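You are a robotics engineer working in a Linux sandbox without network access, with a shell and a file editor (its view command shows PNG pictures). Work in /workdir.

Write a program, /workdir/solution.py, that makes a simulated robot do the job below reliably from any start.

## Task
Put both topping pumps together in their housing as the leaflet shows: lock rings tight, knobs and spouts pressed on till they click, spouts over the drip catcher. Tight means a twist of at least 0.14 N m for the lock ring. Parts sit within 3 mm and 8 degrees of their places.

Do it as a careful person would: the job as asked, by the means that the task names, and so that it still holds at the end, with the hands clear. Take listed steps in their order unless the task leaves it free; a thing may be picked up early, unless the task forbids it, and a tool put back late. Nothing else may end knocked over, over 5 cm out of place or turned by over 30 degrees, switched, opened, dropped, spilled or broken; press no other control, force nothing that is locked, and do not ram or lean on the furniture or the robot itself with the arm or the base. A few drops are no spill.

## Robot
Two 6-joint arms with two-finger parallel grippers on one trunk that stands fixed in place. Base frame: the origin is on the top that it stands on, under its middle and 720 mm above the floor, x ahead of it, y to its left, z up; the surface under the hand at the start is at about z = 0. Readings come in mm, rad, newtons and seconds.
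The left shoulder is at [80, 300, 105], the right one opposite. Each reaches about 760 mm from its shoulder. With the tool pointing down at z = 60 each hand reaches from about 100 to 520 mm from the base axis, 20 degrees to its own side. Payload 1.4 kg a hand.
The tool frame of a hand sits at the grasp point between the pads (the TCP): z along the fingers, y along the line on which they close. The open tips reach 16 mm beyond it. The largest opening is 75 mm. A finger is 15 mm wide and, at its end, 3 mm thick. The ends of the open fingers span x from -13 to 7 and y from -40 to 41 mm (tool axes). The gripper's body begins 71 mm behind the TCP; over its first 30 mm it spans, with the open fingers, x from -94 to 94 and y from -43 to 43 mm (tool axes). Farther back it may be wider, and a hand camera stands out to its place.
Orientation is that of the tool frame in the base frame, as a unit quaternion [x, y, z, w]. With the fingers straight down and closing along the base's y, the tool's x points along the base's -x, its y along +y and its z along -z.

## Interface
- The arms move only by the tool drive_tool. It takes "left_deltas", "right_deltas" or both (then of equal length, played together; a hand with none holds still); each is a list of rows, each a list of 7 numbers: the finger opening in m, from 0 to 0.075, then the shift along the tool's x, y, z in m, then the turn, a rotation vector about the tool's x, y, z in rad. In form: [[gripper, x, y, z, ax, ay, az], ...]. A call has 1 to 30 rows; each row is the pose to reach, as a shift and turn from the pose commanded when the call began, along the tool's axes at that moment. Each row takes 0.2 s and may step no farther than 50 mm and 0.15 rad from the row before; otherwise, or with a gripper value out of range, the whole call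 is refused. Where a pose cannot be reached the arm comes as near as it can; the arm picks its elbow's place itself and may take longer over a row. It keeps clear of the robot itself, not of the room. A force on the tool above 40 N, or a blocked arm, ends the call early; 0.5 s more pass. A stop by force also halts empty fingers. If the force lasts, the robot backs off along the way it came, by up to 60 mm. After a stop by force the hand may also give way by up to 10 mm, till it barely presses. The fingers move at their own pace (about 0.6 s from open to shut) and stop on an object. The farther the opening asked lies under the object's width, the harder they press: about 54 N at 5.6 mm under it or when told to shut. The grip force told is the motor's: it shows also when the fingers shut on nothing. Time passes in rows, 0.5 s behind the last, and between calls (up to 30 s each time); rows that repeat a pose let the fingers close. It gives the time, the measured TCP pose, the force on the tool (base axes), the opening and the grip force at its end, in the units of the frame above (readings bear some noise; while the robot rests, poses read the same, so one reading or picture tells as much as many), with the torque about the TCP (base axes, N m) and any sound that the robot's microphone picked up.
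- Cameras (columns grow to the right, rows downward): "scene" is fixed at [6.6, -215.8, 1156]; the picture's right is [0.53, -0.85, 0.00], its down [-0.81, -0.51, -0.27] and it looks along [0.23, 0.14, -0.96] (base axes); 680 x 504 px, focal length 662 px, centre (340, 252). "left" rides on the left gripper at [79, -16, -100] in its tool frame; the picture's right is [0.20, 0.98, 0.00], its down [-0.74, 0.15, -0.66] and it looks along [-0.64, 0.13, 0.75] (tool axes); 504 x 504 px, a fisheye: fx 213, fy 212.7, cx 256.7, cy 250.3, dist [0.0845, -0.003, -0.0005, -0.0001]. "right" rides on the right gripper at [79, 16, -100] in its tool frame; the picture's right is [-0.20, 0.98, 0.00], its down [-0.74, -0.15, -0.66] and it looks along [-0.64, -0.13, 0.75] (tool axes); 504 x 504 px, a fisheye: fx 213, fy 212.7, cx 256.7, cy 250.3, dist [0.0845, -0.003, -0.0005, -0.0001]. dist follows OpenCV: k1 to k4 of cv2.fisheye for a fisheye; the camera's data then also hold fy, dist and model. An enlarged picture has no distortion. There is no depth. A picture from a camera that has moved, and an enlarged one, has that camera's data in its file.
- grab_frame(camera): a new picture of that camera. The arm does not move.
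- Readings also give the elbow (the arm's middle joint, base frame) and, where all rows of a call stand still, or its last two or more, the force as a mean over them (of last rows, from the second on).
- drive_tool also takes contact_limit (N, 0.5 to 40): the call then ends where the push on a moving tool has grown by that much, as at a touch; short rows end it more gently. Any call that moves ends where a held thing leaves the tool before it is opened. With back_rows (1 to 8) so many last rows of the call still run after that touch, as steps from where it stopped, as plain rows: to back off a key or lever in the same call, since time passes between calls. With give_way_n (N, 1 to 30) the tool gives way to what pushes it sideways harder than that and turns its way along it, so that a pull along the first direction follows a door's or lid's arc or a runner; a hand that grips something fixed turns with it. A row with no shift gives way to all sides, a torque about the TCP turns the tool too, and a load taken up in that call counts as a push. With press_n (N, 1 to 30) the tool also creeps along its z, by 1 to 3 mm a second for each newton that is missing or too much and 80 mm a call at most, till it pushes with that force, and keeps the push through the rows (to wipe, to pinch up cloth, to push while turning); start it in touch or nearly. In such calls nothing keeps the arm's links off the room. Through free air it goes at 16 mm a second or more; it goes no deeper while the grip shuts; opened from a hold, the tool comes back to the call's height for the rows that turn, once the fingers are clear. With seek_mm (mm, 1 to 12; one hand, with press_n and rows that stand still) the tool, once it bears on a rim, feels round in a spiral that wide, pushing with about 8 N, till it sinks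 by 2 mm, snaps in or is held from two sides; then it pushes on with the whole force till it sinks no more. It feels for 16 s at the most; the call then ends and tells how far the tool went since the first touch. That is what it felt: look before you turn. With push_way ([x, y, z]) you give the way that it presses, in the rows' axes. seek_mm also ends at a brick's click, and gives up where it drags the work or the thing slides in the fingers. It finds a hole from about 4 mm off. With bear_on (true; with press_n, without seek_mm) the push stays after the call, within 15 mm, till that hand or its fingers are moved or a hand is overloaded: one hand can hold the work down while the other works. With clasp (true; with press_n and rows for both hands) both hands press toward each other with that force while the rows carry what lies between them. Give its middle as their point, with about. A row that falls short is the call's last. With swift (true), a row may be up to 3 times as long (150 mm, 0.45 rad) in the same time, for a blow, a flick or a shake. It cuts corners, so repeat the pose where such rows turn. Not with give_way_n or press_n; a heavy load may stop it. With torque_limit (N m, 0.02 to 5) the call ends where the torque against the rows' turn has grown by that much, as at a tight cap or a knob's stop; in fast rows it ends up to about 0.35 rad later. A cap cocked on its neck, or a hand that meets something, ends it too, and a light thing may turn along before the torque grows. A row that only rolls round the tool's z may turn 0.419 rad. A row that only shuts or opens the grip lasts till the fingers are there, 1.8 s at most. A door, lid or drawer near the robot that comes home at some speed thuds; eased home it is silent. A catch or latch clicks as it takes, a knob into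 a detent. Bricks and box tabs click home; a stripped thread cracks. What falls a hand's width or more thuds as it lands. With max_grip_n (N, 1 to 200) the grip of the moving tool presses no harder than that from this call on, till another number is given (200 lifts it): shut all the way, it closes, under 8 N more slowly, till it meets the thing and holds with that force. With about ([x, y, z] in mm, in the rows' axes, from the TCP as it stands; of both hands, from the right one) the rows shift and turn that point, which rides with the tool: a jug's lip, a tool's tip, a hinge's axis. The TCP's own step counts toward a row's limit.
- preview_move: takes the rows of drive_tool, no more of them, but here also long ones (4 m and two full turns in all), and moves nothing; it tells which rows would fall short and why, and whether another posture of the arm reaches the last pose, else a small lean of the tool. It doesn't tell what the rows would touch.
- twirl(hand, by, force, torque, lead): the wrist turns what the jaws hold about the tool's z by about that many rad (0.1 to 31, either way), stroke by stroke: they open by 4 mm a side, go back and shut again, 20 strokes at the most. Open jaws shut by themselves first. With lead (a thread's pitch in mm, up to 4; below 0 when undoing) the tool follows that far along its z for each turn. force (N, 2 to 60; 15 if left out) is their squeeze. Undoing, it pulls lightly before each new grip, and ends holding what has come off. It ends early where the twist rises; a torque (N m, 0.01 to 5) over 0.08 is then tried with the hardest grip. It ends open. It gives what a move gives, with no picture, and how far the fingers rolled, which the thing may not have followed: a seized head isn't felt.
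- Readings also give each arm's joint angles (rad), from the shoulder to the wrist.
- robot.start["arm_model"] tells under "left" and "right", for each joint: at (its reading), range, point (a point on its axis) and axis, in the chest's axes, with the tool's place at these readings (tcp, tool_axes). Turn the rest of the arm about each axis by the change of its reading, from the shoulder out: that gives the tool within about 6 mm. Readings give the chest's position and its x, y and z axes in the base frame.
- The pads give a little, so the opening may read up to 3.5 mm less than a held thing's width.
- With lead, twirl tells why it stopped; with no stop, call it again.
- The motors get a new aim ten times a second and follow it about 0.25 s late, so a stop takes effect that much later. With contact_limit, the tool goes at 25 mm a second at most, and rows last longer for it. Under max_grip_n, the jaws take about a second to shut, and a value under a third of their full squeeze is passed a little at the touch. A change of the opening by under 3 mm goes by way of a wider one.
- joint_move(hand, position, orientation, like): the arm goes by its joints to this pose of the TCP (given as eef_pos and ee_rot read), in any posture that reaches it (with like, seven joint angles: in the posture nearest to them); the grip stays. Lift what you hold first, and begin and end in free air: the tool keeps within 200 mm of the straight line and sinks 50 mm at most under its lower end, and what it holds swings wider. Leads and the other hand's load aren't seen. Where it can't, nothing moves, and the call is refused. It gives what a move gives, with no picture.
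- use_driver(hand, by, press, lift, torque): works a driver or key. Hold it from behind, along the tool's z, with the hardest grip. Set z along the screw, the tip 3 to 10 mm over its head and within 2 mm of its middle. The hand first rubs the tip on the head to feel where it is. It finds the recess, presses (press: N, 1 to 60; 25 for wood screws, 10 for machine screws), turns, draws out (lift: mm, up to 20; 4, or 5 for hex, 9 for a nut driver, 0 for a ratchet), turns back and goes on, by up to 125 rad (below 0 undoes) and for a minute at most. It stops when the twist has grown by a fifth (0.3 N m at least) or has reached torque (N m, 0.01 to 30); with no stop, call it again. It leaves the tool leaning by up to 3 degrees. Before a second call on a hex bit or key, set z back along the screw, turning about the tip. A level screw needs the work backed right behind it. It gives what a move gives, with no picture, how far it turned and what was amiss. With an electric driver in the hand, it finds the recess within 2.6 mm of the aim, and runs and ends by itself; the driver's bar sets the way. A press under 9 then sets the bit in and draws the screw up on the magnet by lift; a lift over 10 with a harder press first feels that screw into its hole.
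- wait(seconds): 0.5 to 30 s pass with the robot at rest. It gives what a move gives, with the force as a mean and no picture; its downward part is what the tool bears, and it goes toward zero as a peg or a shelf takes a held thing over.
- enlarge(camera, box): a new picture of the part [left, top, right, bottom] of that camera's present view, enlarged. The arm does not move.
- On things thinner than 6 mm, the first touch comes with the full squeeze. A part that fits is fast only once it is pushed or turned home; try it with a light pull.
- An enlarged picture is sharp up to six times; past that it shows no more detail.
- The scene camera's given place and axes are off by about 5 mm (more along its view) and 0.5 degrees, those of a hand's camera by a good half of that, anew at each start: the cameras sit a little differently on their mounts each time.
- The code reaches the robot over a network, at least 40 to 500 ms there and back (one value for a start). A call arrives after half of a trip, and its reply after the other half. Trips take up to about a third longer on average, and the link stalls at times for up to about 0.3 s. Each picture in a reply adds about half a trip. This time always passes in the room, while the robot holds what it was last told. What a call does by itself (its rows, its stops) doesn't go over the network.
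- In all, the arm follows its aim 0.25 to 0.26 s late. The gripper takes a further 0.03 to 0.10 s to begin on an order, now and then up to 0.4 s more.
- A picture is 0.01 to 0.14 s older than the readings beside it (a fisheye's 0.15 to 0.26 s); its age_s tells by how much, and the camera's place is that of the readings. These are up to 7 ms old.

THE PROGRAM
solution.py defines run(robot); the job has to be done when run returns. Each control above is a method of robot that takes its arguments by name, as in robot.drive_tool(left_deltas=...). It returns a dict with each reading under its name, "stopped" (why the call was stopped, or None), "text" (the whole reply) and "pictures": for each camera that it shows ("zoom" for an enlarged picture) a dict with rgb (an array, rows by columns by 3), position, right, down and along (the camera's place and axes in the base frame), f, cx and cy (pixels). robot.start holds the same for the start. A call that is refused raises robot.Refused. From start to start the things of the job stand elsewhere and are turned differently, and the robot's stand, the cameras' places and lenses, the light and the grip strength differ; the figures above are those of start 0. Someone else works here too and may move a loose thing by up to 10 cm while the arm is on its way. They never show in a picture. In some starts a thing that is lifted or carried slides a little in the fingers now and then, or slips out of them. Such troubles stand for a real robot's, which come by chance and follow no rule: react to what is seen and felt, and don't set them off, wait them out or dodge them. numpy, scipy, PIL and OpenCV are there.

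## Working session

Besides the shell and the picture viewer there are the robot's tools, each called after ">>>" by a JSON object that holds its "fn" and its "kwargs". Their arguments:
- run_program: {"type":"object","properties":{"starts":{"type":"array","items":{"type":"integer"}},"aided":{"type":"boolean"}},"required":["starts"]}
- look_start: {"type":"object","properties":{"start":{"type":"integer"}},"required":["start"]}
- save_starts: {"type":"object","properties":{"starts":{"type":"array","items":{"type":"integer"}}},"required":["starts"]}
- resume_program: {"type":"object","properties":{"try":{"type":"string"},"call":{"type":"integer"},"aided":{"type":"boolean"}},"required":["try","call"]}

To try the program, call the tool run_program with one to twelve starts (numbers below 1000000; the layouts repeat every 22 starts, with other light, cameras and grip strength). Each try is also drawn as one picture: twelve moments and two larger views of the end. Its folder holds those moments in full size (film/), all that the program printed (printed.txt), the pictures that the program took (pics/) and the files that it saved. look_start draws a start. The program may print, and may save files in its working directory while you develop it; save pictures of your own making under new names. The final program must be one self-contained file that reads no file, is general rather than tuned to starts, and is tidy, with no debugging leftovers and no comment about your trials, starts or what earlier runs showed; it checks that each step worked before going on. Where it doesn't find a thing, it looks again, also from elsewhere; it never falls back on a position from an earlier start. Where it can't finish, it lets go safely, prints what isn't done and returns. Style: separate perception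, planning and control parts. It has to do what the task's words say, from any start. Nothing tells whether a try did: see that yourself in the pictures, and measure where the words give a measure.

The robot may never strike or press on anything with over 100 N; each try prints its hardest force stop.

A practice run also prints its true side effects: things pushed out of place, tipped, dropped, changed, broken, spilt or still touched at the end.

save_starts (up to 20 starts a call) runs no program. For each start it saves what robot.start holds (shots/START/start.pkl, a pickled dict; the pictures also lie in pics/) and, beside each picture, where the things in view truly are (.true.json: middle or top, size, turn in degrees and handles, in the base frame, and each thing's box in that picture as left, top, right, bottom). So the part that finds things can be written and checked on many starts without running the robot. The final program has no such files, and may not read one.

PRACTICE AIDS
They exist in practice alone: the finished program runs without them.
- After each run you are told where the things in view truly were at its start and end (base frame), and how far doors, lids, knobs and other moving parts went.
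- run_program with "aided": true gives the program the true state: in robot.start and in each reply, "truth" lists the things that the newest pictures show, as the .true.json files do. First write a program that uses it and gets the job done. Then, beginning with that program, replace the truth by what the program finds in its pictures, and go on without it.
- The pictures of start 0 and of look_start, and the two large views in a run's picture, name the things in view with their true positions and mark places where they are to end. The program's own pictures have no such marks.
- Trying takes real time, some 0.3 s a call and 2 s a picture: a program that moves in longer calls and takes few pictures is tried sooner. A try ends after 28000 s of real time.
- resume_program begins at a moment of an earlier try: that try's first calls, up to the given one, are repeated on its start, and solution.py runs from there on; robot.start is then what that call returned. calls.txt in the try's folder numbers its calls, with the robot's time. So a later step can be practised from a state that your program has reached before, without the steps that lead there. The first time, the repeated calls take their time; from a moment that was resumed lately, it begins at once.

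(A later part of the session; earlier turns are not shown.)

```bash
cd /workdir; cat src/1_perception.py
```

```text
# ======================================================================================================
# PERCEPTION
# ======================================================================================================

class Detector:
    """A U-shaped network that finds the marks in a picture that is free of local stretch."""

    LAYERS = [(3, 12, 16), (3, 64, 32), (3, 32, 48), (1, 192, 64), (3, 64, 32), (3, 32, 64), (1, 256, 64),
              (3, 64, 48), (3, 48, 64), (1, 256, 48), (3, 48, 32), (3, 32, 48), (1, 48, 256), (3, 64, 48),
              (3, 48, 64), (1, 64, 256), (3, 64, 32), (3, 32, 64), (3, 64, 32), (3, 32, 64), (1, 64, 192),
              (3, 48, 32), (3, 32, 48), (1, 48, 96), (1, 96, len(MARKS)), (1, 96, 4 * len(MARKS))]

    def __init__(self):
        data, at, self.layers = lzma.decompress(base64.b64decode(WEIGHTS)), 0, []
        for size, inputs, outputs in self.LAYERS:
            count = size * size * inputs * outputs
            scale, bias = np.frombuffer(data, "<f4", 2 * outputs, at).reshape(2, -1)
            weights = np.frombuffer(data, "i1", count, at + 8 * outputs).reshape(-1, outputs)
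            self.layers.append((size, weights * scale, bias))
            at += 8 * outputs + count

    def features(self, rgb):
        layers = iter(self.layers)

        def linear(x):
            size, weights, bias = next(layers)
            h, w = x.shape[:2]
            if size == 3:
                padded = np.pad(x, ((1, 1), (1, 1), (0, 0)))
                x = np.lib.stride_tricks.sliding_window_view(padded, (3, 3, x.shape[2]))
            return (x.reshape(h * w, -1) @ weights + bias).reshape(h, w, -1)

        def layer(x):
            return np.maximum(linear(x), 0)

        def refine(x):
            return x + linear(layer(x))

        def halve(x):
            h, w = x.shape[0] // 2, x.shape[1] // 2
            return layer(x.reshape(h, 2, w, -1).swapaxes(1, 2).reshape(h, w, -1))

        def double(x):
            h, w = x.shape[:2]
            return linear(x).reshape(h, w, 2, -1).swapaxes(1, 2).reshape(2 * h, 2 * w, -1)

        fine = layer(halve(halve((np.sqrt(rgb.astype("f4") / 255 + 0.03) - 0.7) * 4)))
        middle = refine(halve(fine))
        coarse = refine(halve(middle))
        coarse = refine(coarse + double(refine(halve(coarse))))
        middle = refine(refine(middle + double(coarse)))
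        features = layer(refine(fine + double(middle)))
        return features, linear(features)

    def find(self, rgb):
        """For each mark seen: its number, pixel, pixel error, mm per pixel and likelihood."""
        features, heat = self.features(np.pad(rgb, ((0, -rgb.shape[0] % 32), (0, -rgb.shape[1] % 32), (0, 0)), "edge"))
        heat = 1 / (1 + np.exp(-heat.clip(-30, 30)))
        mass = heat[1:, 1:] + heat[1:, :-1] + heat[:-1, 1:] + heat[:-1, :-1]
        row, column, mark = np.nonzero((mass > 0.2) & (mass == cv2.dilate(mass, np.ones((3, 3)))))
        rows, columns = row[:, None] + [0, 0, 1, 1], column[:, None] + [0, 1, 0, 1]
        _, weights, bias = self.layers[-1]
        out = (features[rows, columns] @ weights + bias).reshape(-1, 4, len(MARKS), 4)[np.arange(len(mark)), :, mark]
        out[..., :2] += np.stack([columns, rows], -1)
        total = mass[row, column, mark]
        out = (out * heat[rows, columns, mark[:, None], None]).sum(1) / total[:, None]
        return mark, out[:, :2] * 4 + 1.5, 0.05 + np.exp(out[:, 2]), np.exp(out[:, 3]), np.minimum(total, 1)


SIGHTING = np.dtype([("mark", int), ("view", int), ("origin", float, 3), ("ray", float, 3), ("blur", float),
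                     ("range", float), ("trust", float)])


def camera_pose(picture):
    axes = np.array([picture["right"], picture["down"], picture["along"]]).T
    return rigid(Rotation.from_matrix(axes).as_matrix(), picture["position"])


def lens_radius(picture, angle):
    """How far from the picture's centre, in focal lengths, a ray at this angle to the axis lands."""
    if picture.get("model") == "fisheye":
        return angle * (1 + sum(k * angle ** (2 * i + 2) for i, k in enumerate(picture["dist"])))
    return np.tan(np.minimum(angle, 1.5))


def lens(picture):
    return np.array([picture["f"], picture.get("fy", picture["f"])]), np.array([picture["cx"], picture["cy"]]) - 0.5


def pixels_of(picture, points):
    focal, centre = lens(picture)
    angle = np.arctan2(norm(points[..., :2], axis=-1), points[..., Z])
    return centre + focal * unit(points[..., :2]) * lens_radius(picture, angle)[..., None]


def rays_of(picture, pixels):
    focal, centre = lens(picture)
    plane, angles = (pixels - centre) / focal, np.linspace(0, 1.5, 1500)
    angle = np.interp(norm(plane, axis=-1), lens_radius(picture, angles), angles)[..., None]
    return np.concatenate([unit(plane) * np.sin(angle), np.cos(angle)], -1)


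def in_picture(picture, points, border=0):
    pixels = pixels_of(picture, points)
    inside = (pixels > border) & (pixels < np.array(picture["rgb"].shape[1::-1]) - 1 - border)
    return inside.all(-1) & (unit(points)[..., Z] > 0.45 + border / 250)


def unstretched(picture):
    """The picture as a stereographic fisheye would show it, so that a ball is round everywhere."""
    if picture.get("model") == "fisheye":
        return picture
    height, width = picture["rgb"].shape[:2]
    out = dict(picture, model="fisheye", dist=[1 / 12, 1 / 120])
    outline = pixels_of(out, rays_of(picture, np.mgrid[0:width:9j, 0:height:9j].reshape(2, -1).T))
    out["cx"], out["cy"] = [picture["cx"], picture["cy"]] - outline.min(0)
    grid = np.stack(np.meshgrid(*[np.arange(int(n)) for n in np.ptp(outline, axis=0)]), -1)
    out["rgb"] = cv2.remap(picture["rgb"], pixels_of(picture, rays_of(out, grid)).astype("f4"), None,
                           cv2.INTER_CUBIC, borderMode=cv2.BORDER_REPLICATE)
    return out


class View:
    """One picture: its marks as rays, and where the camera stood."""

    def __init__(self, number, camera, picture, detector, posture):
        self.number, self.camera, self.picture, self.posture = number, camera, picture, posture
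        self.given = self.pose = camera_pose(picture)
        self.own = np.zeros(6)   # what the calibration leaves unexplained, in standard deviations
        self.matches = {}        # thing -> (its marks, their sightings)
        round_picture = unstretched(picture)
        mark, pixel, error, scale, trust = detector.find(round_picture["rgb"])
        seen = np.zeros(len(mark), SIGHTING)
        seen["mark"], seen["view"], seen["trust"], seen["ray"] = mark, number, trust, rays_of(round_picture, pixel)
        pixel_angle = (1 + seen["ray"][:, Z]) / 2 / picture["f"]
        seen["blur"], seen["range"] = 1.6 * error * pixel_angle / np.sqrt(trust), scale / pixel_angle
        self.seen = seen[in_picture(picture, seen["ray"], 4)]

    def sightings(self, of=None):
        """In base axes: the marks that no thing accounts for, and those of the given one."""
        free = np.ones(len(self.seen), bool)
        for thing, (_, sightings) in self.matches.items():
            free[sightings] = thing is of
        return placed(self.seen[free], self.pose)

    def covers(self, point):
        return in_picture(self.picture, carry(inv(self.pose), point[None]), 15)[0]


def placed(sightings, pose):
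    sightings = sightings.copy()
    sightings["origin"], sightings["ray"] = carry(pose, sightings["origin"]), sightings["ray"] @ pose[:3, :3].T
    return sightings


def agreement(points, sightings, slack):
    """From 0 to 1: how well each point lies on its sighting's ray, at the distance that its size suggests."""
    offset = points - sightings["origin"]
    along = np.maximum((offset * sightings["ray"]).sum(-1), 1)
    aside = ((offset ** 2).sum(-1) - along ** 2) / (slack ** 2 + (2 * sightings["blur"] * along) ** 2)
    return np.exp(-0.5 * aside - 0.5 * (np.log(along / sightings["range"]) / 0.3) ** 4)


def lever(offsets):
    """How points at these offsets move under a small step of their frame (n x 3 x 6)."""
    return np.concatenate([np.broadcast_to(np.eye(3), (len(offsets), 3, 3)), np.cross(offsets[:, None], np.eye(3))], -1)


def ray_errors(points, sightings, slack=0.0):
    """The matrices that weigh a point's distance from its ray, less for strays, and those distances."""
    offset, ray = points - sightings["origin"], sightings["ray"]
    spread = np.sqrt((sightings["blur"] * norm(offset, axis=1)) ** 2 + 0.25 ** 2 + slack ** 2)
    weigh = (np.eye(3) - ray[:, :, None] * ray[:, None]) / spread[:, None, None]
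    weigh /= np.sqrt(1 + ((weigh @ offset[..., None]) ** 2).sum(1, keepdims=True) / 5)
    return weigh, (weigh @ offset[..., None])[..., 0]


def best_pairs(points, marks, sightings, slack):
    """Points and sightings that are each other's best match, and how well they agree."""
    if not len(sightings) or not len(points):
        return np.zeros(0, int), np.zeros(0, int), np.zeros(0)
    table = agreement(points[:, None], sightings, slack) * (marks[:, None] == sightings["mark"])
    i, j = np.nonzero((table > 0.05) & (table == table.max(0)) & (table == table.max(1, keepdims=True)))
    return i, j, table[i, j]


def fit_pose(shape, pose, sightings, prior, slacks=(8, 8, 5, 3, 2, 1.5, 1.5)):
    """Fits a thing to sightings, with prior(pose) giving further equations. Gives the pose and its support."""
    sightings = sightings[np.isin(sightings["mark"], shape.mark_ids)]
    by_view = [sightings[sightings["view"] == view] for view in np.unique(sightings["view"])]
    support = 0.0
    for slack in slacks:
        points, (rows, values), support = carry(pose, shape.marks), prior(pose), 0.0
        for seen in by_view:
            i, j, agree = best_pairs(points, shape.mark_ids, seen, slack)
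            weigh, error = ray_errors(points[i], seen[j], (slack - 1.5) / 3)
            rows = np.vstack([rows, (weigh @ lever(points[i] - pose[:3, 3])).reshape(-1, 6)])
            values = np.r_[values, -error.ravel()]
            support += agree @ seen["trust"][j]
        pose = nudged(pose, np.linalg.solve(rows.T @ rows + np.diag([1e-3] * 3 + [2] * 3), rows.T @ values))
    return pose, support


def near_to(expected, spread):
    """The prior that a pose lies within the given spreads of the expected one."""
    return lambda pose: (np.diag(1 / np.array(spread)), step_between(pose, expected) / spread)


class SceneCamera:
    """How the fixed camera differs from its given place."""
    SPREAD = np.array([8, 8, 12, 0.012, 0.012, 0.012])

    def __init__(self):
        self.values = np.zeros(6)

    def pose(self, view, values, own):
        return view.given @ to_pose((values + 0.002 * own) * self.SPREAD)


class HandCamera:
    """How an arm and its camera differ from their readings."""
    SPREAD = np.array([20, 20, 20, 0.06, 0.06, 0.06])

    def __init__(self, hand):
        self.hand, self.values = hand, np.zeros(6)

    def pose(self, view, values, own):
        return view.given @ to_pose((values * .01 + own) * self.SPREAD)


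class World:
    """All that the pictures have shown: where the things are, and where the cameras and hands truly were."""

    def __init__(self):
        self.detector = Detector()
        self.cameras = {"scene": SceneCamera(), **{hand: HandCamera(hand) for hand in HANDS}}
        self.doubt = {name: np.eye(len(camera.values)) for name, camera in self.cameras.items()}
        self.things, self.views, self.count = [], [], 0
        self.random = np.random.default_rng(0)

    def all(self, kind):
        return [thing for thing in self.things if thing.kind == kind]

    def add_view(self, camera, picture, posture=None):
        view = View(self.count, camera, picture, self.detector, posture)
        self.count += 1
        self.views.append(view)
        self.register(view)
        return view

    def floor(self, points):
        """The height of the table, or of a drying board, under each point."""
        height = np.zeros(points.shape[:-1])
        for board in self.all("left board") + self.all("right board"):
            height[(abs(carry(inv(board.pose), points)[..., :2]) < board.shape.solids[0, 3:5]).all(-1)] = 8
        return height

    def resting(self, shape):
        """The prior of a loose thing: it touches what is under it, and mostly rests in one of its usual ways."""
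        def prior(pose):
            hull = carry(pose, shape.hull)
            foot = hull[hull[:, Z] < hull[:, Z].min() + 1]
            floors = self.floor(np.vstack([foot + (x, y, 0) for x in (-4, 4) for y in (-4, 4)])) * (not shape.flat)
            drops = floors - foot[:, Z].mean()
            rows = np.vstack([lever(foot - pose[:3, 3]).mean(0)[Z], np.eye(6)[3:5]])
            values = np.r_[drops[abs(drops).argmin()], np.cross(shape.nearest_rest(pose), UP)[:2]]
            tilt = 1e-4 if len(shape.marks) == 1 else np.hypot(0.008, norm(values[1:]) / 1.8)
            spread = np.array([0.02, 1e-4, 1e-4] if shape.flat else [np.hypot(0.5, values[0] / 1.8), tilt, tilt])
            return rows / spread[:, None], values / spread
        return prior

    def prior(self, thing):
        return near_to(*thing.belief) if thing.belief else self.resting(thing.shape)

    def landmarks(self, view):
        """The marks of all things that stood still since this view: owners, numbers, kinds of mark, places."""
        things = [thing for thing in self.things if thing.since <= view.number and not thing.hand]
        return (np.array([thing for thing in things for _ in thing.shape.marks], object),
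                np.array([i for thing in things for i in range(len(thing.shape.marks))], int),
                np.array([mark for thing in things for mark in thing.shape.mark_ids], int),
                np.vstack([carry(thing.pose, thing.shape.marks) for thing in things] + [np.zeros((0, 3))]))

    def locate(self, view):
        """Sets a view's pose from the calibration; gives its slopes by the shared and the view's own values."""
        camera = self.cameras[view.camera]
        values = np.r_[camera.values, view.own]
        values = np.vstack([values, values + 1e-4 * np.eye(len(values))])
        poses = camera.pose(view, values[:, :-6], values[:, -6:])
        view.pose = poses[0]
        return step_between(poses[0], poses[1:]).T / 1e-4

    def register(self, view):
        """Matches a view's marks to the known things, however unsure the camera's pose still is."""
        view.own, view.matches = np.zeros(6), {}
        slopes = self.locate(view)
        doubt = slopes[:, :-6] @ self.doubt[view.camera] @ slopes[:, :-6].T + 2 * slopes[:, -6:] @ slopes[:, -6:].T
        doubt += np.diag([1] * 3 + [1e-5] * 3)
        _, _, marks, points = self.landmarks(view)
        seen = view.sightings()
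        i, j = np.nonzero(marks[:, None] == seen["mark"])
        levers = lever(points[i] - view.pose[:3, 3])
        near = agreement(points[i], seen[j], 1.3 * np.sqrt(np.einsum("nij,jk,nik->n", levers, doubt, levers))) > 0.1
        points, seen, levers = points[i[near]], seen[j[near]], levers[near]
        if len(points) < 3:
            return
        weigh, error = ray_errors(points, seen, 1e3)
        rows = weigh @ levers
        normal, pull = 3e5 * np.swapaxes(rows, 1, 2) @ rows, 3e5 * np.einsum("nij,ni->nj", rows, error)
        picks = self.random.choice(len(points), (400, 3), p=seen["trust"] / seen["trust"].sum())
        steps = np.linalg.solve(normal[picks].sum(1) + inv(doubt), pull[picks].sum(1)[..., None])[..., 0]
        steps[0] = 0
        poses = nudged(view.pose, steps)
        votes = agreement(carry(view.pose @ inv(poses), points), seen, 2.5) @ seen["trust"]
        view.pose = poses[np.argmax(votes - 0.1 * ((steps @ inv(doubt)) * steps).sum(1))]
        self.match(view, 3)
        view.own = np.linalg.lstsq(slopes[:, -6:], step_between(poses[0], view.pose))[0]

    def match(self, view, slack=1.5):
        owners, numbers, marks, points = self.landmarks(view)
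        i, j, _ = best_pairs(points, marks, placed(view.seen, view.pose), slack)
        view.matches = {thing: (numbers[i][owners[i] == thing], j[owners[i] == thing])
                        for thing in dict.fromkeys(owners[i])}

    def adjust(self, rounds=3):
        """Bundle adjustment of the things, the calibration and each view, matching the marks anew each round."""
        things = [thing for thing in self.things if not thing.hand]
        sizes = {name: len(camera.values) for name, camera in self.cameras.items()}
        sizes.update((key, 6) for key in self.views + things)
        ends = np.cumsum(list(sizes.values()))
        slot = {key: np.arange(end - size, end) for (key, size), end in zip(sizes.items(), ends)}
        for slack in np.linspace(1, 0, rounds):
            normal, pull = np.zeros((ends[-1], ends[-1])), np.zeros(ends[-1])

            def add(columns, rows, values):
                normal[np.ix_(columns, columns)] += rows.T @ rows
                pull[columns] += rows.T @ values

            for name, camera in self.cameras.items():
                add(slot[name], np.eye(sizes[name]), -camera.values)
            for thing in things:
                add(slot[thing], *self.prior(thing)(thing.pose))
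                add(slot[thing], np.diag([0.01] * 3 + [1] * 3), np.zeros(6))
            for view in self.views:
                add(slot[view], np.eye(6), -view.own)
                if view.matches:
                    add(np.concatenate([slot[key] for key in (view.camera, view, *view.matches)]),
                        *self.equations(view, slack))
            doubt = inv(normal)
            step = doubt @ pull
            for name, camera in self.cameras.items():
                camera.values = camera.values + step[slot[name]]
                self.doubt[name] = doubt[np.ix_(slot[name], slot[name])]
            for thing in things:
                thing.pose = nudged(thing.pose, step[slot[thing]])
            for view in self.views:
                view.own = view.own + step[slot[view]]
                self.locate(view)
                self.match(view, 1.5 + slack)

    def equations(self, view, slack):
        """A view's equations in its camera's values, its own, and the steps of the things that it shows."""
        slopes = self.locate(view)
        points = [carry(thing.pose, thing.shape.marks[i]) for thing, (i, _) in view.matches.items()]
        seen = placed(view.seen[np.concatenate([j for _, j in view.matches.values()])], view.pose)
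        weigh, error = ray_errors(np.vstack(points), seen, slack)
        by_thing = block_diag(*[lever(p - thing.pose[:3, 3]).reshape(-1, 6) for p, thing in zip(points, view.matches)])
        rows = np.concatenate([-lever(np.vstack(points) - view.pose[:3, 3]) @ slopes,
                               by_thing.reshape(len(seen), 3, -1)], -1)
        return (weigh @ rows).reshape(3 * len(seen), -1), -error.ravel()

    def propose(self, kind, sightings):
        """The best place for a thing of this kind among these sightings, and its support."""
        shape = SHAPES[kind]
        sightings = sightings[np.isin(sightings["mark"], shape.mark_ids)]
        best = None, 0.0
        if sightings["trust"].sum() < enough_support(shape):
            return best
        turns, usual = trial_turns(kind)
        marks = carry(turns, shape.marks)
        heights = marks[..., Z] - carry(turns, shape.hull)[..., Z].min(1, keepdims=True)
        i, j = np.nonzero(shape.mark_ids[:, None] == sightings["mark"])
        groups = np.flatnonzero(np.diff(i, prepend=-1) | np.diff(sightings["view"][j], prepend=-1))
        seeds = sightings[sightings["ray"][:, Z] < -0.1]
        trials = []
        for seed in seeds[np.argsort(seeds["ray"][:, Z] - 3 * seeds["trust"])[:8]]:
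            for k in np.flatnonzero(shape.mark_ids == seed["mark"]):
                points = seed["origin"] + np.outer((heights[:, k] + 3 - seed["origin"][Z]) / seed["ray"][Z], seed["ray"])
                origins = points - marks[:, k]
                agree = agreement(marks[:, i] + origins[:, None], sightings[j], 4 + shape.radius / 12)
                votes = np.maximum.reduceat(agree * sightings["trust"][j], groups, axis=1).sum(1)
                votes *= np.where(usual, 1, 0.7) * on_table(origins)
                trials.append((votes.max(), shift(*origins[votes.argmax()]) @ turns[votes.argmax()]))
        for votes, pose in sorted(trials, key=lambda trial: -trial[0])[:3]:
            if votes > 0.4 * enough_support(shape):
                pose, support = fit_pose(shape, pose, sightings, self.resting(shape))
                if support > max(best[1] * 1.05, enough_support(shape)):
                    best = pose, support
        return best

    def discover(self, views):
        """Adds the things that are still missing, as far as these views show them."""
        for kind, shape in SHAPES.items():
            while len(self.all(kind)) < shape.count:
                pose, _ = self.propose(kind, np.concatenate([view.sightings() for view in views]))
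                if pose is None:
                    break
                self.things.append(Thing(kind, pose, views[0].number))
                for view in views:
                    self.match(view, 3)


def enough_support(shape):
    return min(0.65 * len(shape.marks), 2.2)


def on_table(points):
    return (points[..., X] > -150) & (points[..., X] < 700) & (abs(points[..., Y]) < 900)


@cache
def trial_turns(kind):
    """Orientations to try for a thing, and which of them are its usual ways to rest."""
    shape = SHAPES[kind]
    ups = list(shape.rests)
    if len(shape.marks) == 1:
        return np.eye(4)[None], np.ones(1, bool)
    if not shape.flat:
        ups += [(turn(Z, side) @ turn(Y, tilt))[:3, Z] for tilt in (0.45, 0.9, 1.35, 1.8, 2.25)
                for side in np.arange(1 if shape.symmetry == 0 else 10) * PI / 5]
    turns = turn(Z, np.arange(24) * PI / 12) @ np.array([levelling(up) for up in ups])[:, None]
    return turns.reshape(-1, 4, 4), np.arange(24 * len(ups)) < 24 * len(shape.rests)
```

```bash
cd /workdir; cat src/2_planning.py; cat build.py; cat t_cal.py; cat dev.py
```

```text
# ======================================================================================================
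# PLANNING
# ======================================================================================================

# The arm as balls (x, y, z, radius). Those far from the fingertips are swollen, as their place is less sure.
FINGER = np.array([(x, y, z, r) for z, y, r, xs in [
    (14, 1.5, 2.5, (-4.5, 4.5)), (6, 2, 3, (-12, -4, 4.5)), (-3, 2.7, 4, (-19, -8, 4)), (-13, 4, 6, (-27, -12, 3)),
    (-25, 6, 8.5, (-36, -17, 1)), (-38, 9, 12, (-49, -25, -1)), (-54, 12, 16, (-60, -32, -4)), (-58, 12, 16, (-85,))]
    for x in xs])
PALM = np.array([(x, y, -78, 19) for x in (-82, -56, -31, -6) for y in (-31, 0, 31)] + [(-82, 0, -98, 23)]
                + [(-44, 0, z, 36) for z in (-110, -140, -170)])
CAMERA = np.array([(86, 17, -108, 26), (55, 13, -113, 18), (28, 10, -116, 18), (2, 7, -119, 18)])
LIMBS = {3: np.array([(-45, 0, 74, 39), (-80, 0, 74, 41), (-45, 0, 30, 42), (0, 0, 0, 46)]),
         2: np.array([(-60, 0, z, 42) for z in (200, 160, 120, 80)] + [(-55, 0, 25, 58), (0, 0, 0, 60)]),
         1: np.array([(0, 0, z, 44) for z in (205, 160, 115, 70)])}
LIMB_BALLS = sum(len(balls) for balls in LIMBS.values())
STAND = np.array([post(53, 0, 35), post(48, 35, 105), post(28, 105, 250, x=-12), post(36, 250, 700, x=-35)]
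                 + [solid for y in (-300, 300) for solid in (post(50, 0, 70, 60, y), post(58, 60, 145, 68, y),
                                                             block(25, 95, y - 100, y + 100, 0, 2.5))])
POINTING_DOWN = turn(Y, PI)


def moved_balls(pose, balls):
    centres = carry(pose, balls[..., :3])
    return np.concatenate([centres, np.broadcast_to(balls[..., 3:], centres.shape[:-1] + (1,))], -1)


def finger_balls(opening):
    finger = FINGER + np.multiply.outer(opening, [[0, 0.5, 0, 0]])
    return np.concatenate([finger, finger * [1, -1, 1, 1]], -2)


@cache
def outline_balls(kind):
    """Small balls on a thing's outline, to keep it clear while it is carried."""
    rims = SHAPES[kind].hull.reshape(-1, 2, 16, 3)[:, :, ::2]
    rims = np.concatenate([rims + (np.roll(rims, 1, 2) - rims) * t for t in np.arange(6) / 6], 2)
    points = np.concatenate([rims[:, 0] + (rims[:, 1] - rims[:, 0]) * t for t in (0, 1, 0.5, 0.25, 0.75)]).reshape(-1, 3)
    kept = points[:1]
    for point in points:
        if norm(kept - point, axis=1).min() > 5 + SHAPES[kind].radius / 4:
            kept = np.vstack([kept, point])
    return np.c_[kept, np.full(len(kept), 2.0)]


def solid_distance(points, solids):
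    """The distance from each point to the nearest of these solids; below zero inside."""
    solids = solids.astype("f4")[..., None]
    x, y, z = (abs(points[:, i].astype("f4") - solids[:, i]) - solids[:, 3 + i] for i in (X, Y, Z))

    def corner(a, b):
        return np.sqrt(np.maximum(a, 0) ** 2 + np.maximum(b, 0) ** 2) + np.minimum(np.maximum(a, b), 0)

    return corner(corner(x + solids[:, 6], y + solids[:, 6]) - solids[:, 6], z).min(0)


class Space:
    """The room that one arm has: among the things, the robot's stand and the other arm."""
    FAR = 40.0

    def __init__(self, world, hand, other_joints, without=()):
        self.hand, self.model = hand, world.cameras[hand]
        self.bodies = [(np.eye(4), STAND[i:j]) for i, j in ((0, 4), (4, 7), (7, 10))]
        self.bodies += [(inv(thing.pose), thing.shape.solids) for thing in world.things
                        if not thing.hand and thing not in without]
        if other_joints is not None:
            balls = Space(world, OTHER[hand], None).balls(other_joints, 75.0)
            self.bodies.append((np.eye(4), np.array([post(r + 5, z - r - 5, z + r + 5, x, y) for x, y, z, r in balls
                                                     if not 2.5 < r < 16])))

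    def balls(self, joints, opening, load=None):
        links = self.model.links(joints)
        groups = [finger_balls(opening), CAMERA * [1, MIRROR[self.hand], 1, 1], PALM]
        if load is not None:
            groups.insert(0, moved_balls(load.in_hand, outline_balls(load.kind)))
        return np.concatenate([moved_balls(links[-1], balls) for balls in groups]
                              + [moved_balls(links[i], balls) for i, balls in LIMBS.items()], -2)

    def gaps(self, balls):
        """For each ball the gap to the nearest obstacle but the table, up to FAR."""
        flat = balls.reshape(-1, 4)
        gap = np.full(len(flat), self.FAR)
        for to_body, solids in self.bodies:
            low, high = (solids[:, :3] - solids[:, 3:6]).min(0), (solids[:, :3] + solids[:, 3:6]).max(0)
            points = to_body[:3, :3] @ flat[:, :3].T + to_body[:3, 3:]
            near = np.flatnonzero(np.maximum(low[:, None] - points, points - high[:, None]).max(0) < flat[:, 3] + gap)
            gap[near] = np.minimum(gap[near], solid_distance(points.T[near], solids) - flat[near, 3])
        return gap.reshape(balls.shape[:-1])

    def clearance(self, joints, opening, load=None):
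        """For each row of joint angles the least gap to anything, the arm's own links included."""
        balls = self.balls(joints, opening, load)
        gap = np.minimum(self.gaps(balls[:, :-2]), balls[:, :-2, Z] - balls[:, :-2, 3]).min(1)
        hand, limbs = balls[:, :-LIMB_BALLS], balls[:, -8:]
        apart = np.sqrt(abs((hand[..., None, :3] ** 2).sum(-1) + (limbs[:, None, :, :3] ** 2).sum(-1)
                            - 2 * hand[..., :3] @ np.swapaxes(limbs[..., :3], 1, 2)))
        return np.minimum(gap, (apart - hand[..., 3:] - limbs[:, None, :, 3]).min((1, 2)) + 5)

    def rate(self, stages):
        """The cost of each candidate, inf where it fails. A stage is (tool poses, openings, the gap needed)."""
        cost = np.zeros(len(stages[0][0]))
        solutions = []
        for tools, _, _ in stages:
            alive = np.flatnonzero(np.isfinite(cost))
            joints = np.zeros((len(cost), 6))
            joints[alive] = self.model.solve(tools[alive])
            room = np.minimum(joint_room(self.hand, joints[alive]), np.nan_to_num(joints[alive, 2] - 0.45) / 2)
            room = np.minimum(room, np.nan_to_num(1.3 - abs(joints[alive, 4])) / 2)
            cost[alive] = np.maximum(cost[alive], np.where(room > 0.04, 2 * np.exp(-room.clip(0) / 0.08), np.inf))
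            solutions.append(joints)
        spare = np.full(len(cost), self.FAR)
        for joints, (_, openings, needed) in zip(solutions, stages):
            alive = np.flatnonzero(np.isfinite(cost) & (spare > 0))
            if len(alive):
                openings = np.broadcast_to(openings, cost.shape)[alive]
                spare[alive] = np.minimum(spare[alive], self.clearance(joints[alive], openings) - needed)
        return np.where(spare > 0, cost + 1.5 * np.exp(-spare.clip(0) / 3), np.inf)

    def path(self, start, goal, opening, load, random):
        """Joint angles to pass, from start to goal, or None. Edges are checked only when a best way uses them."""
        ends = self.clearance(np.array([start, goal]), opening, load)

        def clear(i, j):
            reach = self.balls(np.linspace(nodes[i], nodes[j], 5), opening, load)
            length = norm(np.diff(reach, axis=0), axis=-1).sum(0).max()
            t = np.linspace(0, 1, int(length / 14) + 3)
            needed = np.full(len(t), 15.0)
            for node, way in ((i, t), (j, 1 - t)):
                if node < 2:
                    needed = np.minimum(needed, min(ends[node] - 1, 0.7 * ends[node]) + 0.04 * length * way)
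            return (self.clearance(nodes[i] + np.outer(t, nodes[j] - nodes[i]), opening, load) > needed).all()

        nodes = np.array([start, goal])
        if clear(0, 1):
            return nodes
        for count, spread in ((60, 0.25), (150, 0.5), (300, 0.9)):
            t = random.uniform(-0.3, 1.3, (count, 1)).clip(0, 1)
            vias = start + t * (goal - start) + random.normal(0, spread, (count, 6)) * random.random((count, 1))
            vias[:, 1] -= random.uniform(0, 2 * spread, count)
            vias = vias.clip(*(JOINT_RANGE[self.hand] + [[0.05], [-0.05]]))
            vias = vias[(self.clearance(vias, opening, load) > 18) & (vias[:, 2] > 0.5) & (abs(vias[:, 4]) < 1.2)
                        & (abs(solve_joints(self.hand, tool_pose(self.hand, vias)) - vias).max(1) < 1e-3)]
            nodes = np.vstack([start, goal, vias])
            apart = norm((nodes[:, None] - nodes) * [1.3, 1.3, 1.1, 1, 1, 1], axis=-1) + 0.15
            parents, queue, checks = {}, [(0.0, 0.0, 0, 0)], 0
            while queue and checks < 2 * count and 1 not in parents:
                _, so_far, node, parent = heapq.heappop(queue)
                if node in parents:
                    continue
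                checks += 1
                if node == 0 or clear(parent, node):
                    parents[node] = parent
                    for after in set(range(len(nodes))) - set(parents):
                        way = so_far + apart[node, after]
                        heapq.heappush(queue, (way + 1.5 * apart[after, 1] - 9 * (after == 1), way, after, node))
            if 1 in parents:
                order = [1]
                while order[0]:
                    order.insert(0, parents[order[0]])
                return nodes[order]
        return None

    def viewpoints(self, point, distances, random, count=1500):
        """Joint angles from which the hand's camera sees a point past the fingers, and the camera's places."""
        ways = (turn(Z, random.uniform(-PI, PI, count)) @ turn(Y, PI - np.arccos(random.uniform(0.3, 1, count)))
                @ turn(Z, random.uniform(-PI, PI, count)))
        cameras = (shift(*point) @ ways @ shift(z=-random.uniform(*distances, count))
                   @ turn(Y, random.uniform(-0.4, 0.4, count)) @ turn(X, -random.uniform(0.35, 0.65, count)))
        joints = self.model.solve(cameras @ inv(self.model.mount))
        good = (joint_room(self.hand, joints) > 0.05) & (joints[:, 2] > 0.55) & (abs(joints[:, 4]) < 1.15)
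        good[good] = self.clearance(joints[good], 75.0) > 25
        return joints[good], cameras[good, :3, 3]


@dataclass
class Handling:
    """How a kind of part is gripped and put in."""
    grips: list     # each: a pose in the part (closing along y, coming down its z), width, tilts in degrees, cost
    depth: float    # how far above its place the way in begins
    squeeze: float  # N


def round_about(point, count):
    return shift(*point) @ turn(Z, np.arange(count) * 2 * PI / count)


TILTS, STEEP_TILTS = (-45, -30, -15, 0, 15, 30, 45), (-105, -90, -75, -60, -52, 38, 52, 60, 75, 90, 105)
TILTS += (-38,)
KNOB = Handling([(shift(z=19), 36, TILTS + STEEP_TILTS, 0), (shift(z=18), 36, (-150, -135, -120, 120, 135, 150, 180), 0)],
                depth=18, squeeze=45)
HANDLING = {
    "jar": Handling([(shift(0, y, 88), 58, TILTS, abs(y) / 40) for y in (-30, 0, 30)]
                    + [(shift(28, y, 90), 2.5, TILTS, 1.5 + abs(y) / 40) for y in (-25, 0, 25)]
                    + [(shift(-28, y, 90), 2.5, TILTS, 1.5 + abs(y) / 40) for y in (-25, 0, 25)], depth=82, squeeze=35),
    "body": Handling([(pose, 33.5, TILTS + (-60, 60), 0) for pose in round_about((0, 0, 104), 16)]
                     + [(pose, 62, TILTS + (-60, 60), 1) for y in (-45, -14, 20) for pose in round_about((0, y, 89), 2)],
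                     depth=98, squeeze=50),
    "ball": Handling([(shift(z=11.5), 16, (0,), 0)], depth=12, squeeze=15),
    "spring": Handling([(shift(z=z), 23.5, TILTS + STEEP_TILTS, (58 - z) / 30) for z in (58, 45)], depth=52, squeeze=15),
    "plunger": Handling([(shift(z=z), 10, TILTS + STEEP_TILTS, (70 - z) / 30) for z in (70, 55)], depth=32, squeeze=30),
    "ring": Handling([(shift(z=z), 46, TILTS + STEEP_TILTS, z - 11.5) for z in (11.5, 13)]
                     + [(shift(z=6), 46, (-150, -135, 135, 150, 180), 0)], depth=75, squeeze=30),
    "brown knob": KNOB,
    "red knob": KNOB,
    "spout": Handling([(pose, width, TILTS + STEEP_TILTS, 0) for z, width in ((19, 17), (38, 12))
                       for pose in round_about((0, 0, z), 12)]
                      + [(pose, 12, TILTS, 0) for pose in round_about((0, -12, 47), 2)]
                      + [(shift(0, -25, 48.3) @ turn(Y, side * roll) @ shift(z=4) @ pose, 12, (-20, 0, 20), 1)
                         for side in (-1, 1) for roll in (1.3, PI / 2) for pose in round_about((0, 0, 0), 2)],
                      depth=18, squeeze=50),
    "catcher": Handling([(shift(x, 0, 14) @ turn(Z, PI / 2), 52, TILTS, abs(x) / 40) for x in (-60, -30, 0, 30, 60)],
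                        depth=16, squeeze=35),
}


"build.py [weights.npy] -> sol.py (whole program)"
import sys,glob,lzma,base64,os,numpy as np,textwrap
if len(sys.argv)>1:
    import nn
    out=b'';P=nn.split(np.load(sys.argv[1]));k=float(sys.argv[2]) if len(sys.argv)>2 else 7
    for i,(w,b) in enumerate(P):
        fine=k*(5 if i in(0,23,24,25) else 2.5 if i in(1,2,3,20,21,22) else 1);s=np.maximum(np.sqrt((w*w).mean(0))/fine,abs(w).max(0)/127).astype('<f4')+1e-12
        out+=s.tobytes()+b.astype('<f4').tobytes()+np.round(w/s).astype('i1').tobytes()
    t=base64.b64encode(lzma.compress(out,filters=[dict(id=lzma.FILTER_LZMA2,preset=9,lc=0,lp=0,pb=0,dict_size=1<<20)])).decode()
    open('/workdir/weights.txt','w').write('# The detector\'s weights, layer by layer: scales and biases as floats, then the weights as bytes.\nWEIGHTS = """\n'+'\n'.join(t[i:i+120] for i in range(0,len(t),120))+'\n"""\n')
s=''.join(open(f).read() for f in sorted(glob.glob('/workdir/src/*.py')))+open('/workdir/weights.txt').read()
open('/workdir/sol.py','w').write(s);print('sol.py',len(s))
import sys,time,pickle;from sol import *
from rect import pics
import kin
def truth(run):
    import layouts;return layouts.load()[int(run.split('start')[1])%22]
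def report(w,run):
    T=truth(run)
    for t in w.things:
        c=[u for u in T if t.kind.split()[-1] in u['name']];n=sum(len(v.matches[t][0]) for v in w.views if t in v.matches)
        if c: u=min(c,key=lambda u:norm(u['centre']-t.middle));print(f"{t.kind}[{n}] {np.round(t.middle-u['centre'],1)} {np.degrees(lean(t.pose)):.0f}/{u['tilt']}",end='; ')
        else: print(f"{t.kind}[{n}] {t.middle.round()}",end='; ')
    print()
def draw(w,v,s=1.5):
    im=cv2.resize(v.picture['rgb'],None,fx=s,fy=s,interpolation=cv2.INTER_CUBIC);P=lambda p:tuple(np.round(((p+.5)*s-.5)*16).astype(int).tolist())
    m=set(j for i,js in v.matches.values() for j in js)
    for j,(d,p) in enumerate(zip(v.seen,pixels_of(v.picture,v.seen['ray']))):
        cv2.circle(im,P(p),24,(0,255,0) if j in m else(255,0,0),-1,cv2.LINE_AA,4)
        if j not in m and d['trust']>.4: cv2.putText(im,str(d['mark']),tuple((p*s).astype(int).tolist()),0,.35,(255,0,0))
    for t in w.things:
        X=carry(inv(v.pose)@t.pose,t.shape.marks)
        for p in pixels_of(v.picture,X[in_picture(v.picture,X)]): cv2.circle(im,P(p),64,(255,0,255),1,cv2.LINE_AA,4)
    return im
if __name__=='__main__':
    run=sys.argv[1];P=pics(run);w=World();t0=time.time();vs=[]
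    for p in P:
        if p['cam']=='scene' and (p['box'] or len(vs)<8): vs.append(w.add_view('scene',p))
    print(time.time()-t0);w.discover(vs);w.adjust();print(time.time()-t0);report(w,run)
    for p in P:
        if p['cam']!='scene' and not p['box']: w.add_view(p['cam'],p,kin.readq(p['last'],p['cam']))
    for k in range(2):
        w.adjust(6);w.discover(w.views)
        for v in w.views:
            if v.camera!='scene': w.register(v)
    w.adjust(6);print(time.time()-t0);report(w,run);print(w.cameras['scene'].values*SceneCamera.SPREAD)
    H=[v for v in w.views if v.camera!='scene']
    for v in sorted(H,key=lambda v:v.camera): print(v.camera,sum(len(i) for i,j in v.matches.values()),len(v.seen),np.round(v.own*HandCamera.SPREAD*[1,1,1,1e3,1e3,1e3]),v.posture.round(1))
    from mont import mont
    mont([draw(w,v,1.3) for v in H[2:8]],'/tmp/m.png',3)
import pickle,time
from kin import *
class Bot:
    def __init__(s,robot):
        s.r=robot;s.last=robot.start;s.log=[];s.w={'left':75.,'right':75.}
        s.q={a:readq(robot.start,a) for a in SIDE}
        s.rec('start',robot.start)
    def rec(s,kind,r,**k):
        if 'left_eef_pos' in r: s.last=r
        s.log.append(dict(kind=kind,r=r,last={a:b for a,b in s.last.items() if a not in('pictures','truth')},q={a:s.q[a].copy() for a in SIDE},**k))
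    def anchor(s,a,q):
        T=fk(a,q);r=s.r.joint_move(hand=a,position=T[:3,3].tolist(),orientation=Rot.from_matrix(T[:3,:3]).as_quat().tolist(),like=[float(x) for x in uncanon(a,q)])
        s.q[a]=np.array(q);s.rec('anchor',r,arm=a);return r
    def move(s,goals,step=40,nmin=1,hold=0,**kw):
        n=nmin
        for a,g in goals.items():
            T=fk(a,np.linspace(s.q[a],g,21));d=np.linalg.norm(np.diff(T[:,:3,3],axis=0),axis=1).max()*20
            an=Rot.from_matrix(np.swapaxes(T[:-1,:3,:3],1,2)@T[1:,:3,:3]).magnitude().max()*20
            n=max(n,int(np.ceil(max(d/step,an/(0.14*step/40)))))
        Q={a:np.vstack([np.linspace(s.q[a],g,n+1)[1:]]+[g]*hold) for a,g in goals.items()}
        for i in range(0,n+hold,30):
            args={}
            for a in goals:
                D=inv(fk(a,s.q[a]))@fk(a,Q[a][i:i+30])
                args[a+'_deltas']=np.c_[np.full(len(D),s.w[a]/1000),D[:,:3,3]/1000,Rot.from_matrix(D[:,:3,:3]).as_rotvec()].tolist()
                s.q[a]=Q[a][i:i+30][-1]
            r=s.r.drive_tool(**args,**kw);s.rec('move',r,n=n)
        return r
    def grab(s,cam):
        r=s.r.grab_frame(camera=cam);s.rec('pic',r,cam=cam);return r
    def zoom(s,cam,box):
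        r=s.r.enlarge(camera=cam,box=box);s.rec('pic',r,cam=cam,box=box);return r
    def scene_zoom(s,P,size):
        c=s.r.start['pictures']['scene'];R=np.array([c['right'],c['down'],c['along']]);p=R@(np.array(P)-c['position'])
        u=c['f']*p[0]/p[2]+c['cx'];v=c['f']*p[1]/p[2]+c['cy'];h=max(42,0.5*size*c['f']/p[2])
        if not(0<u<680 and 0<v<504): return
        u=np.clip(u,h,680-h);v=np.clip(v,h,504-h)
        return s.zoom('scene',[int(u-h),int(v-h),int(u+h),int(v+h)])
    def save(s): pickle.dump(s.log,open('log.pkl','wb'))
```

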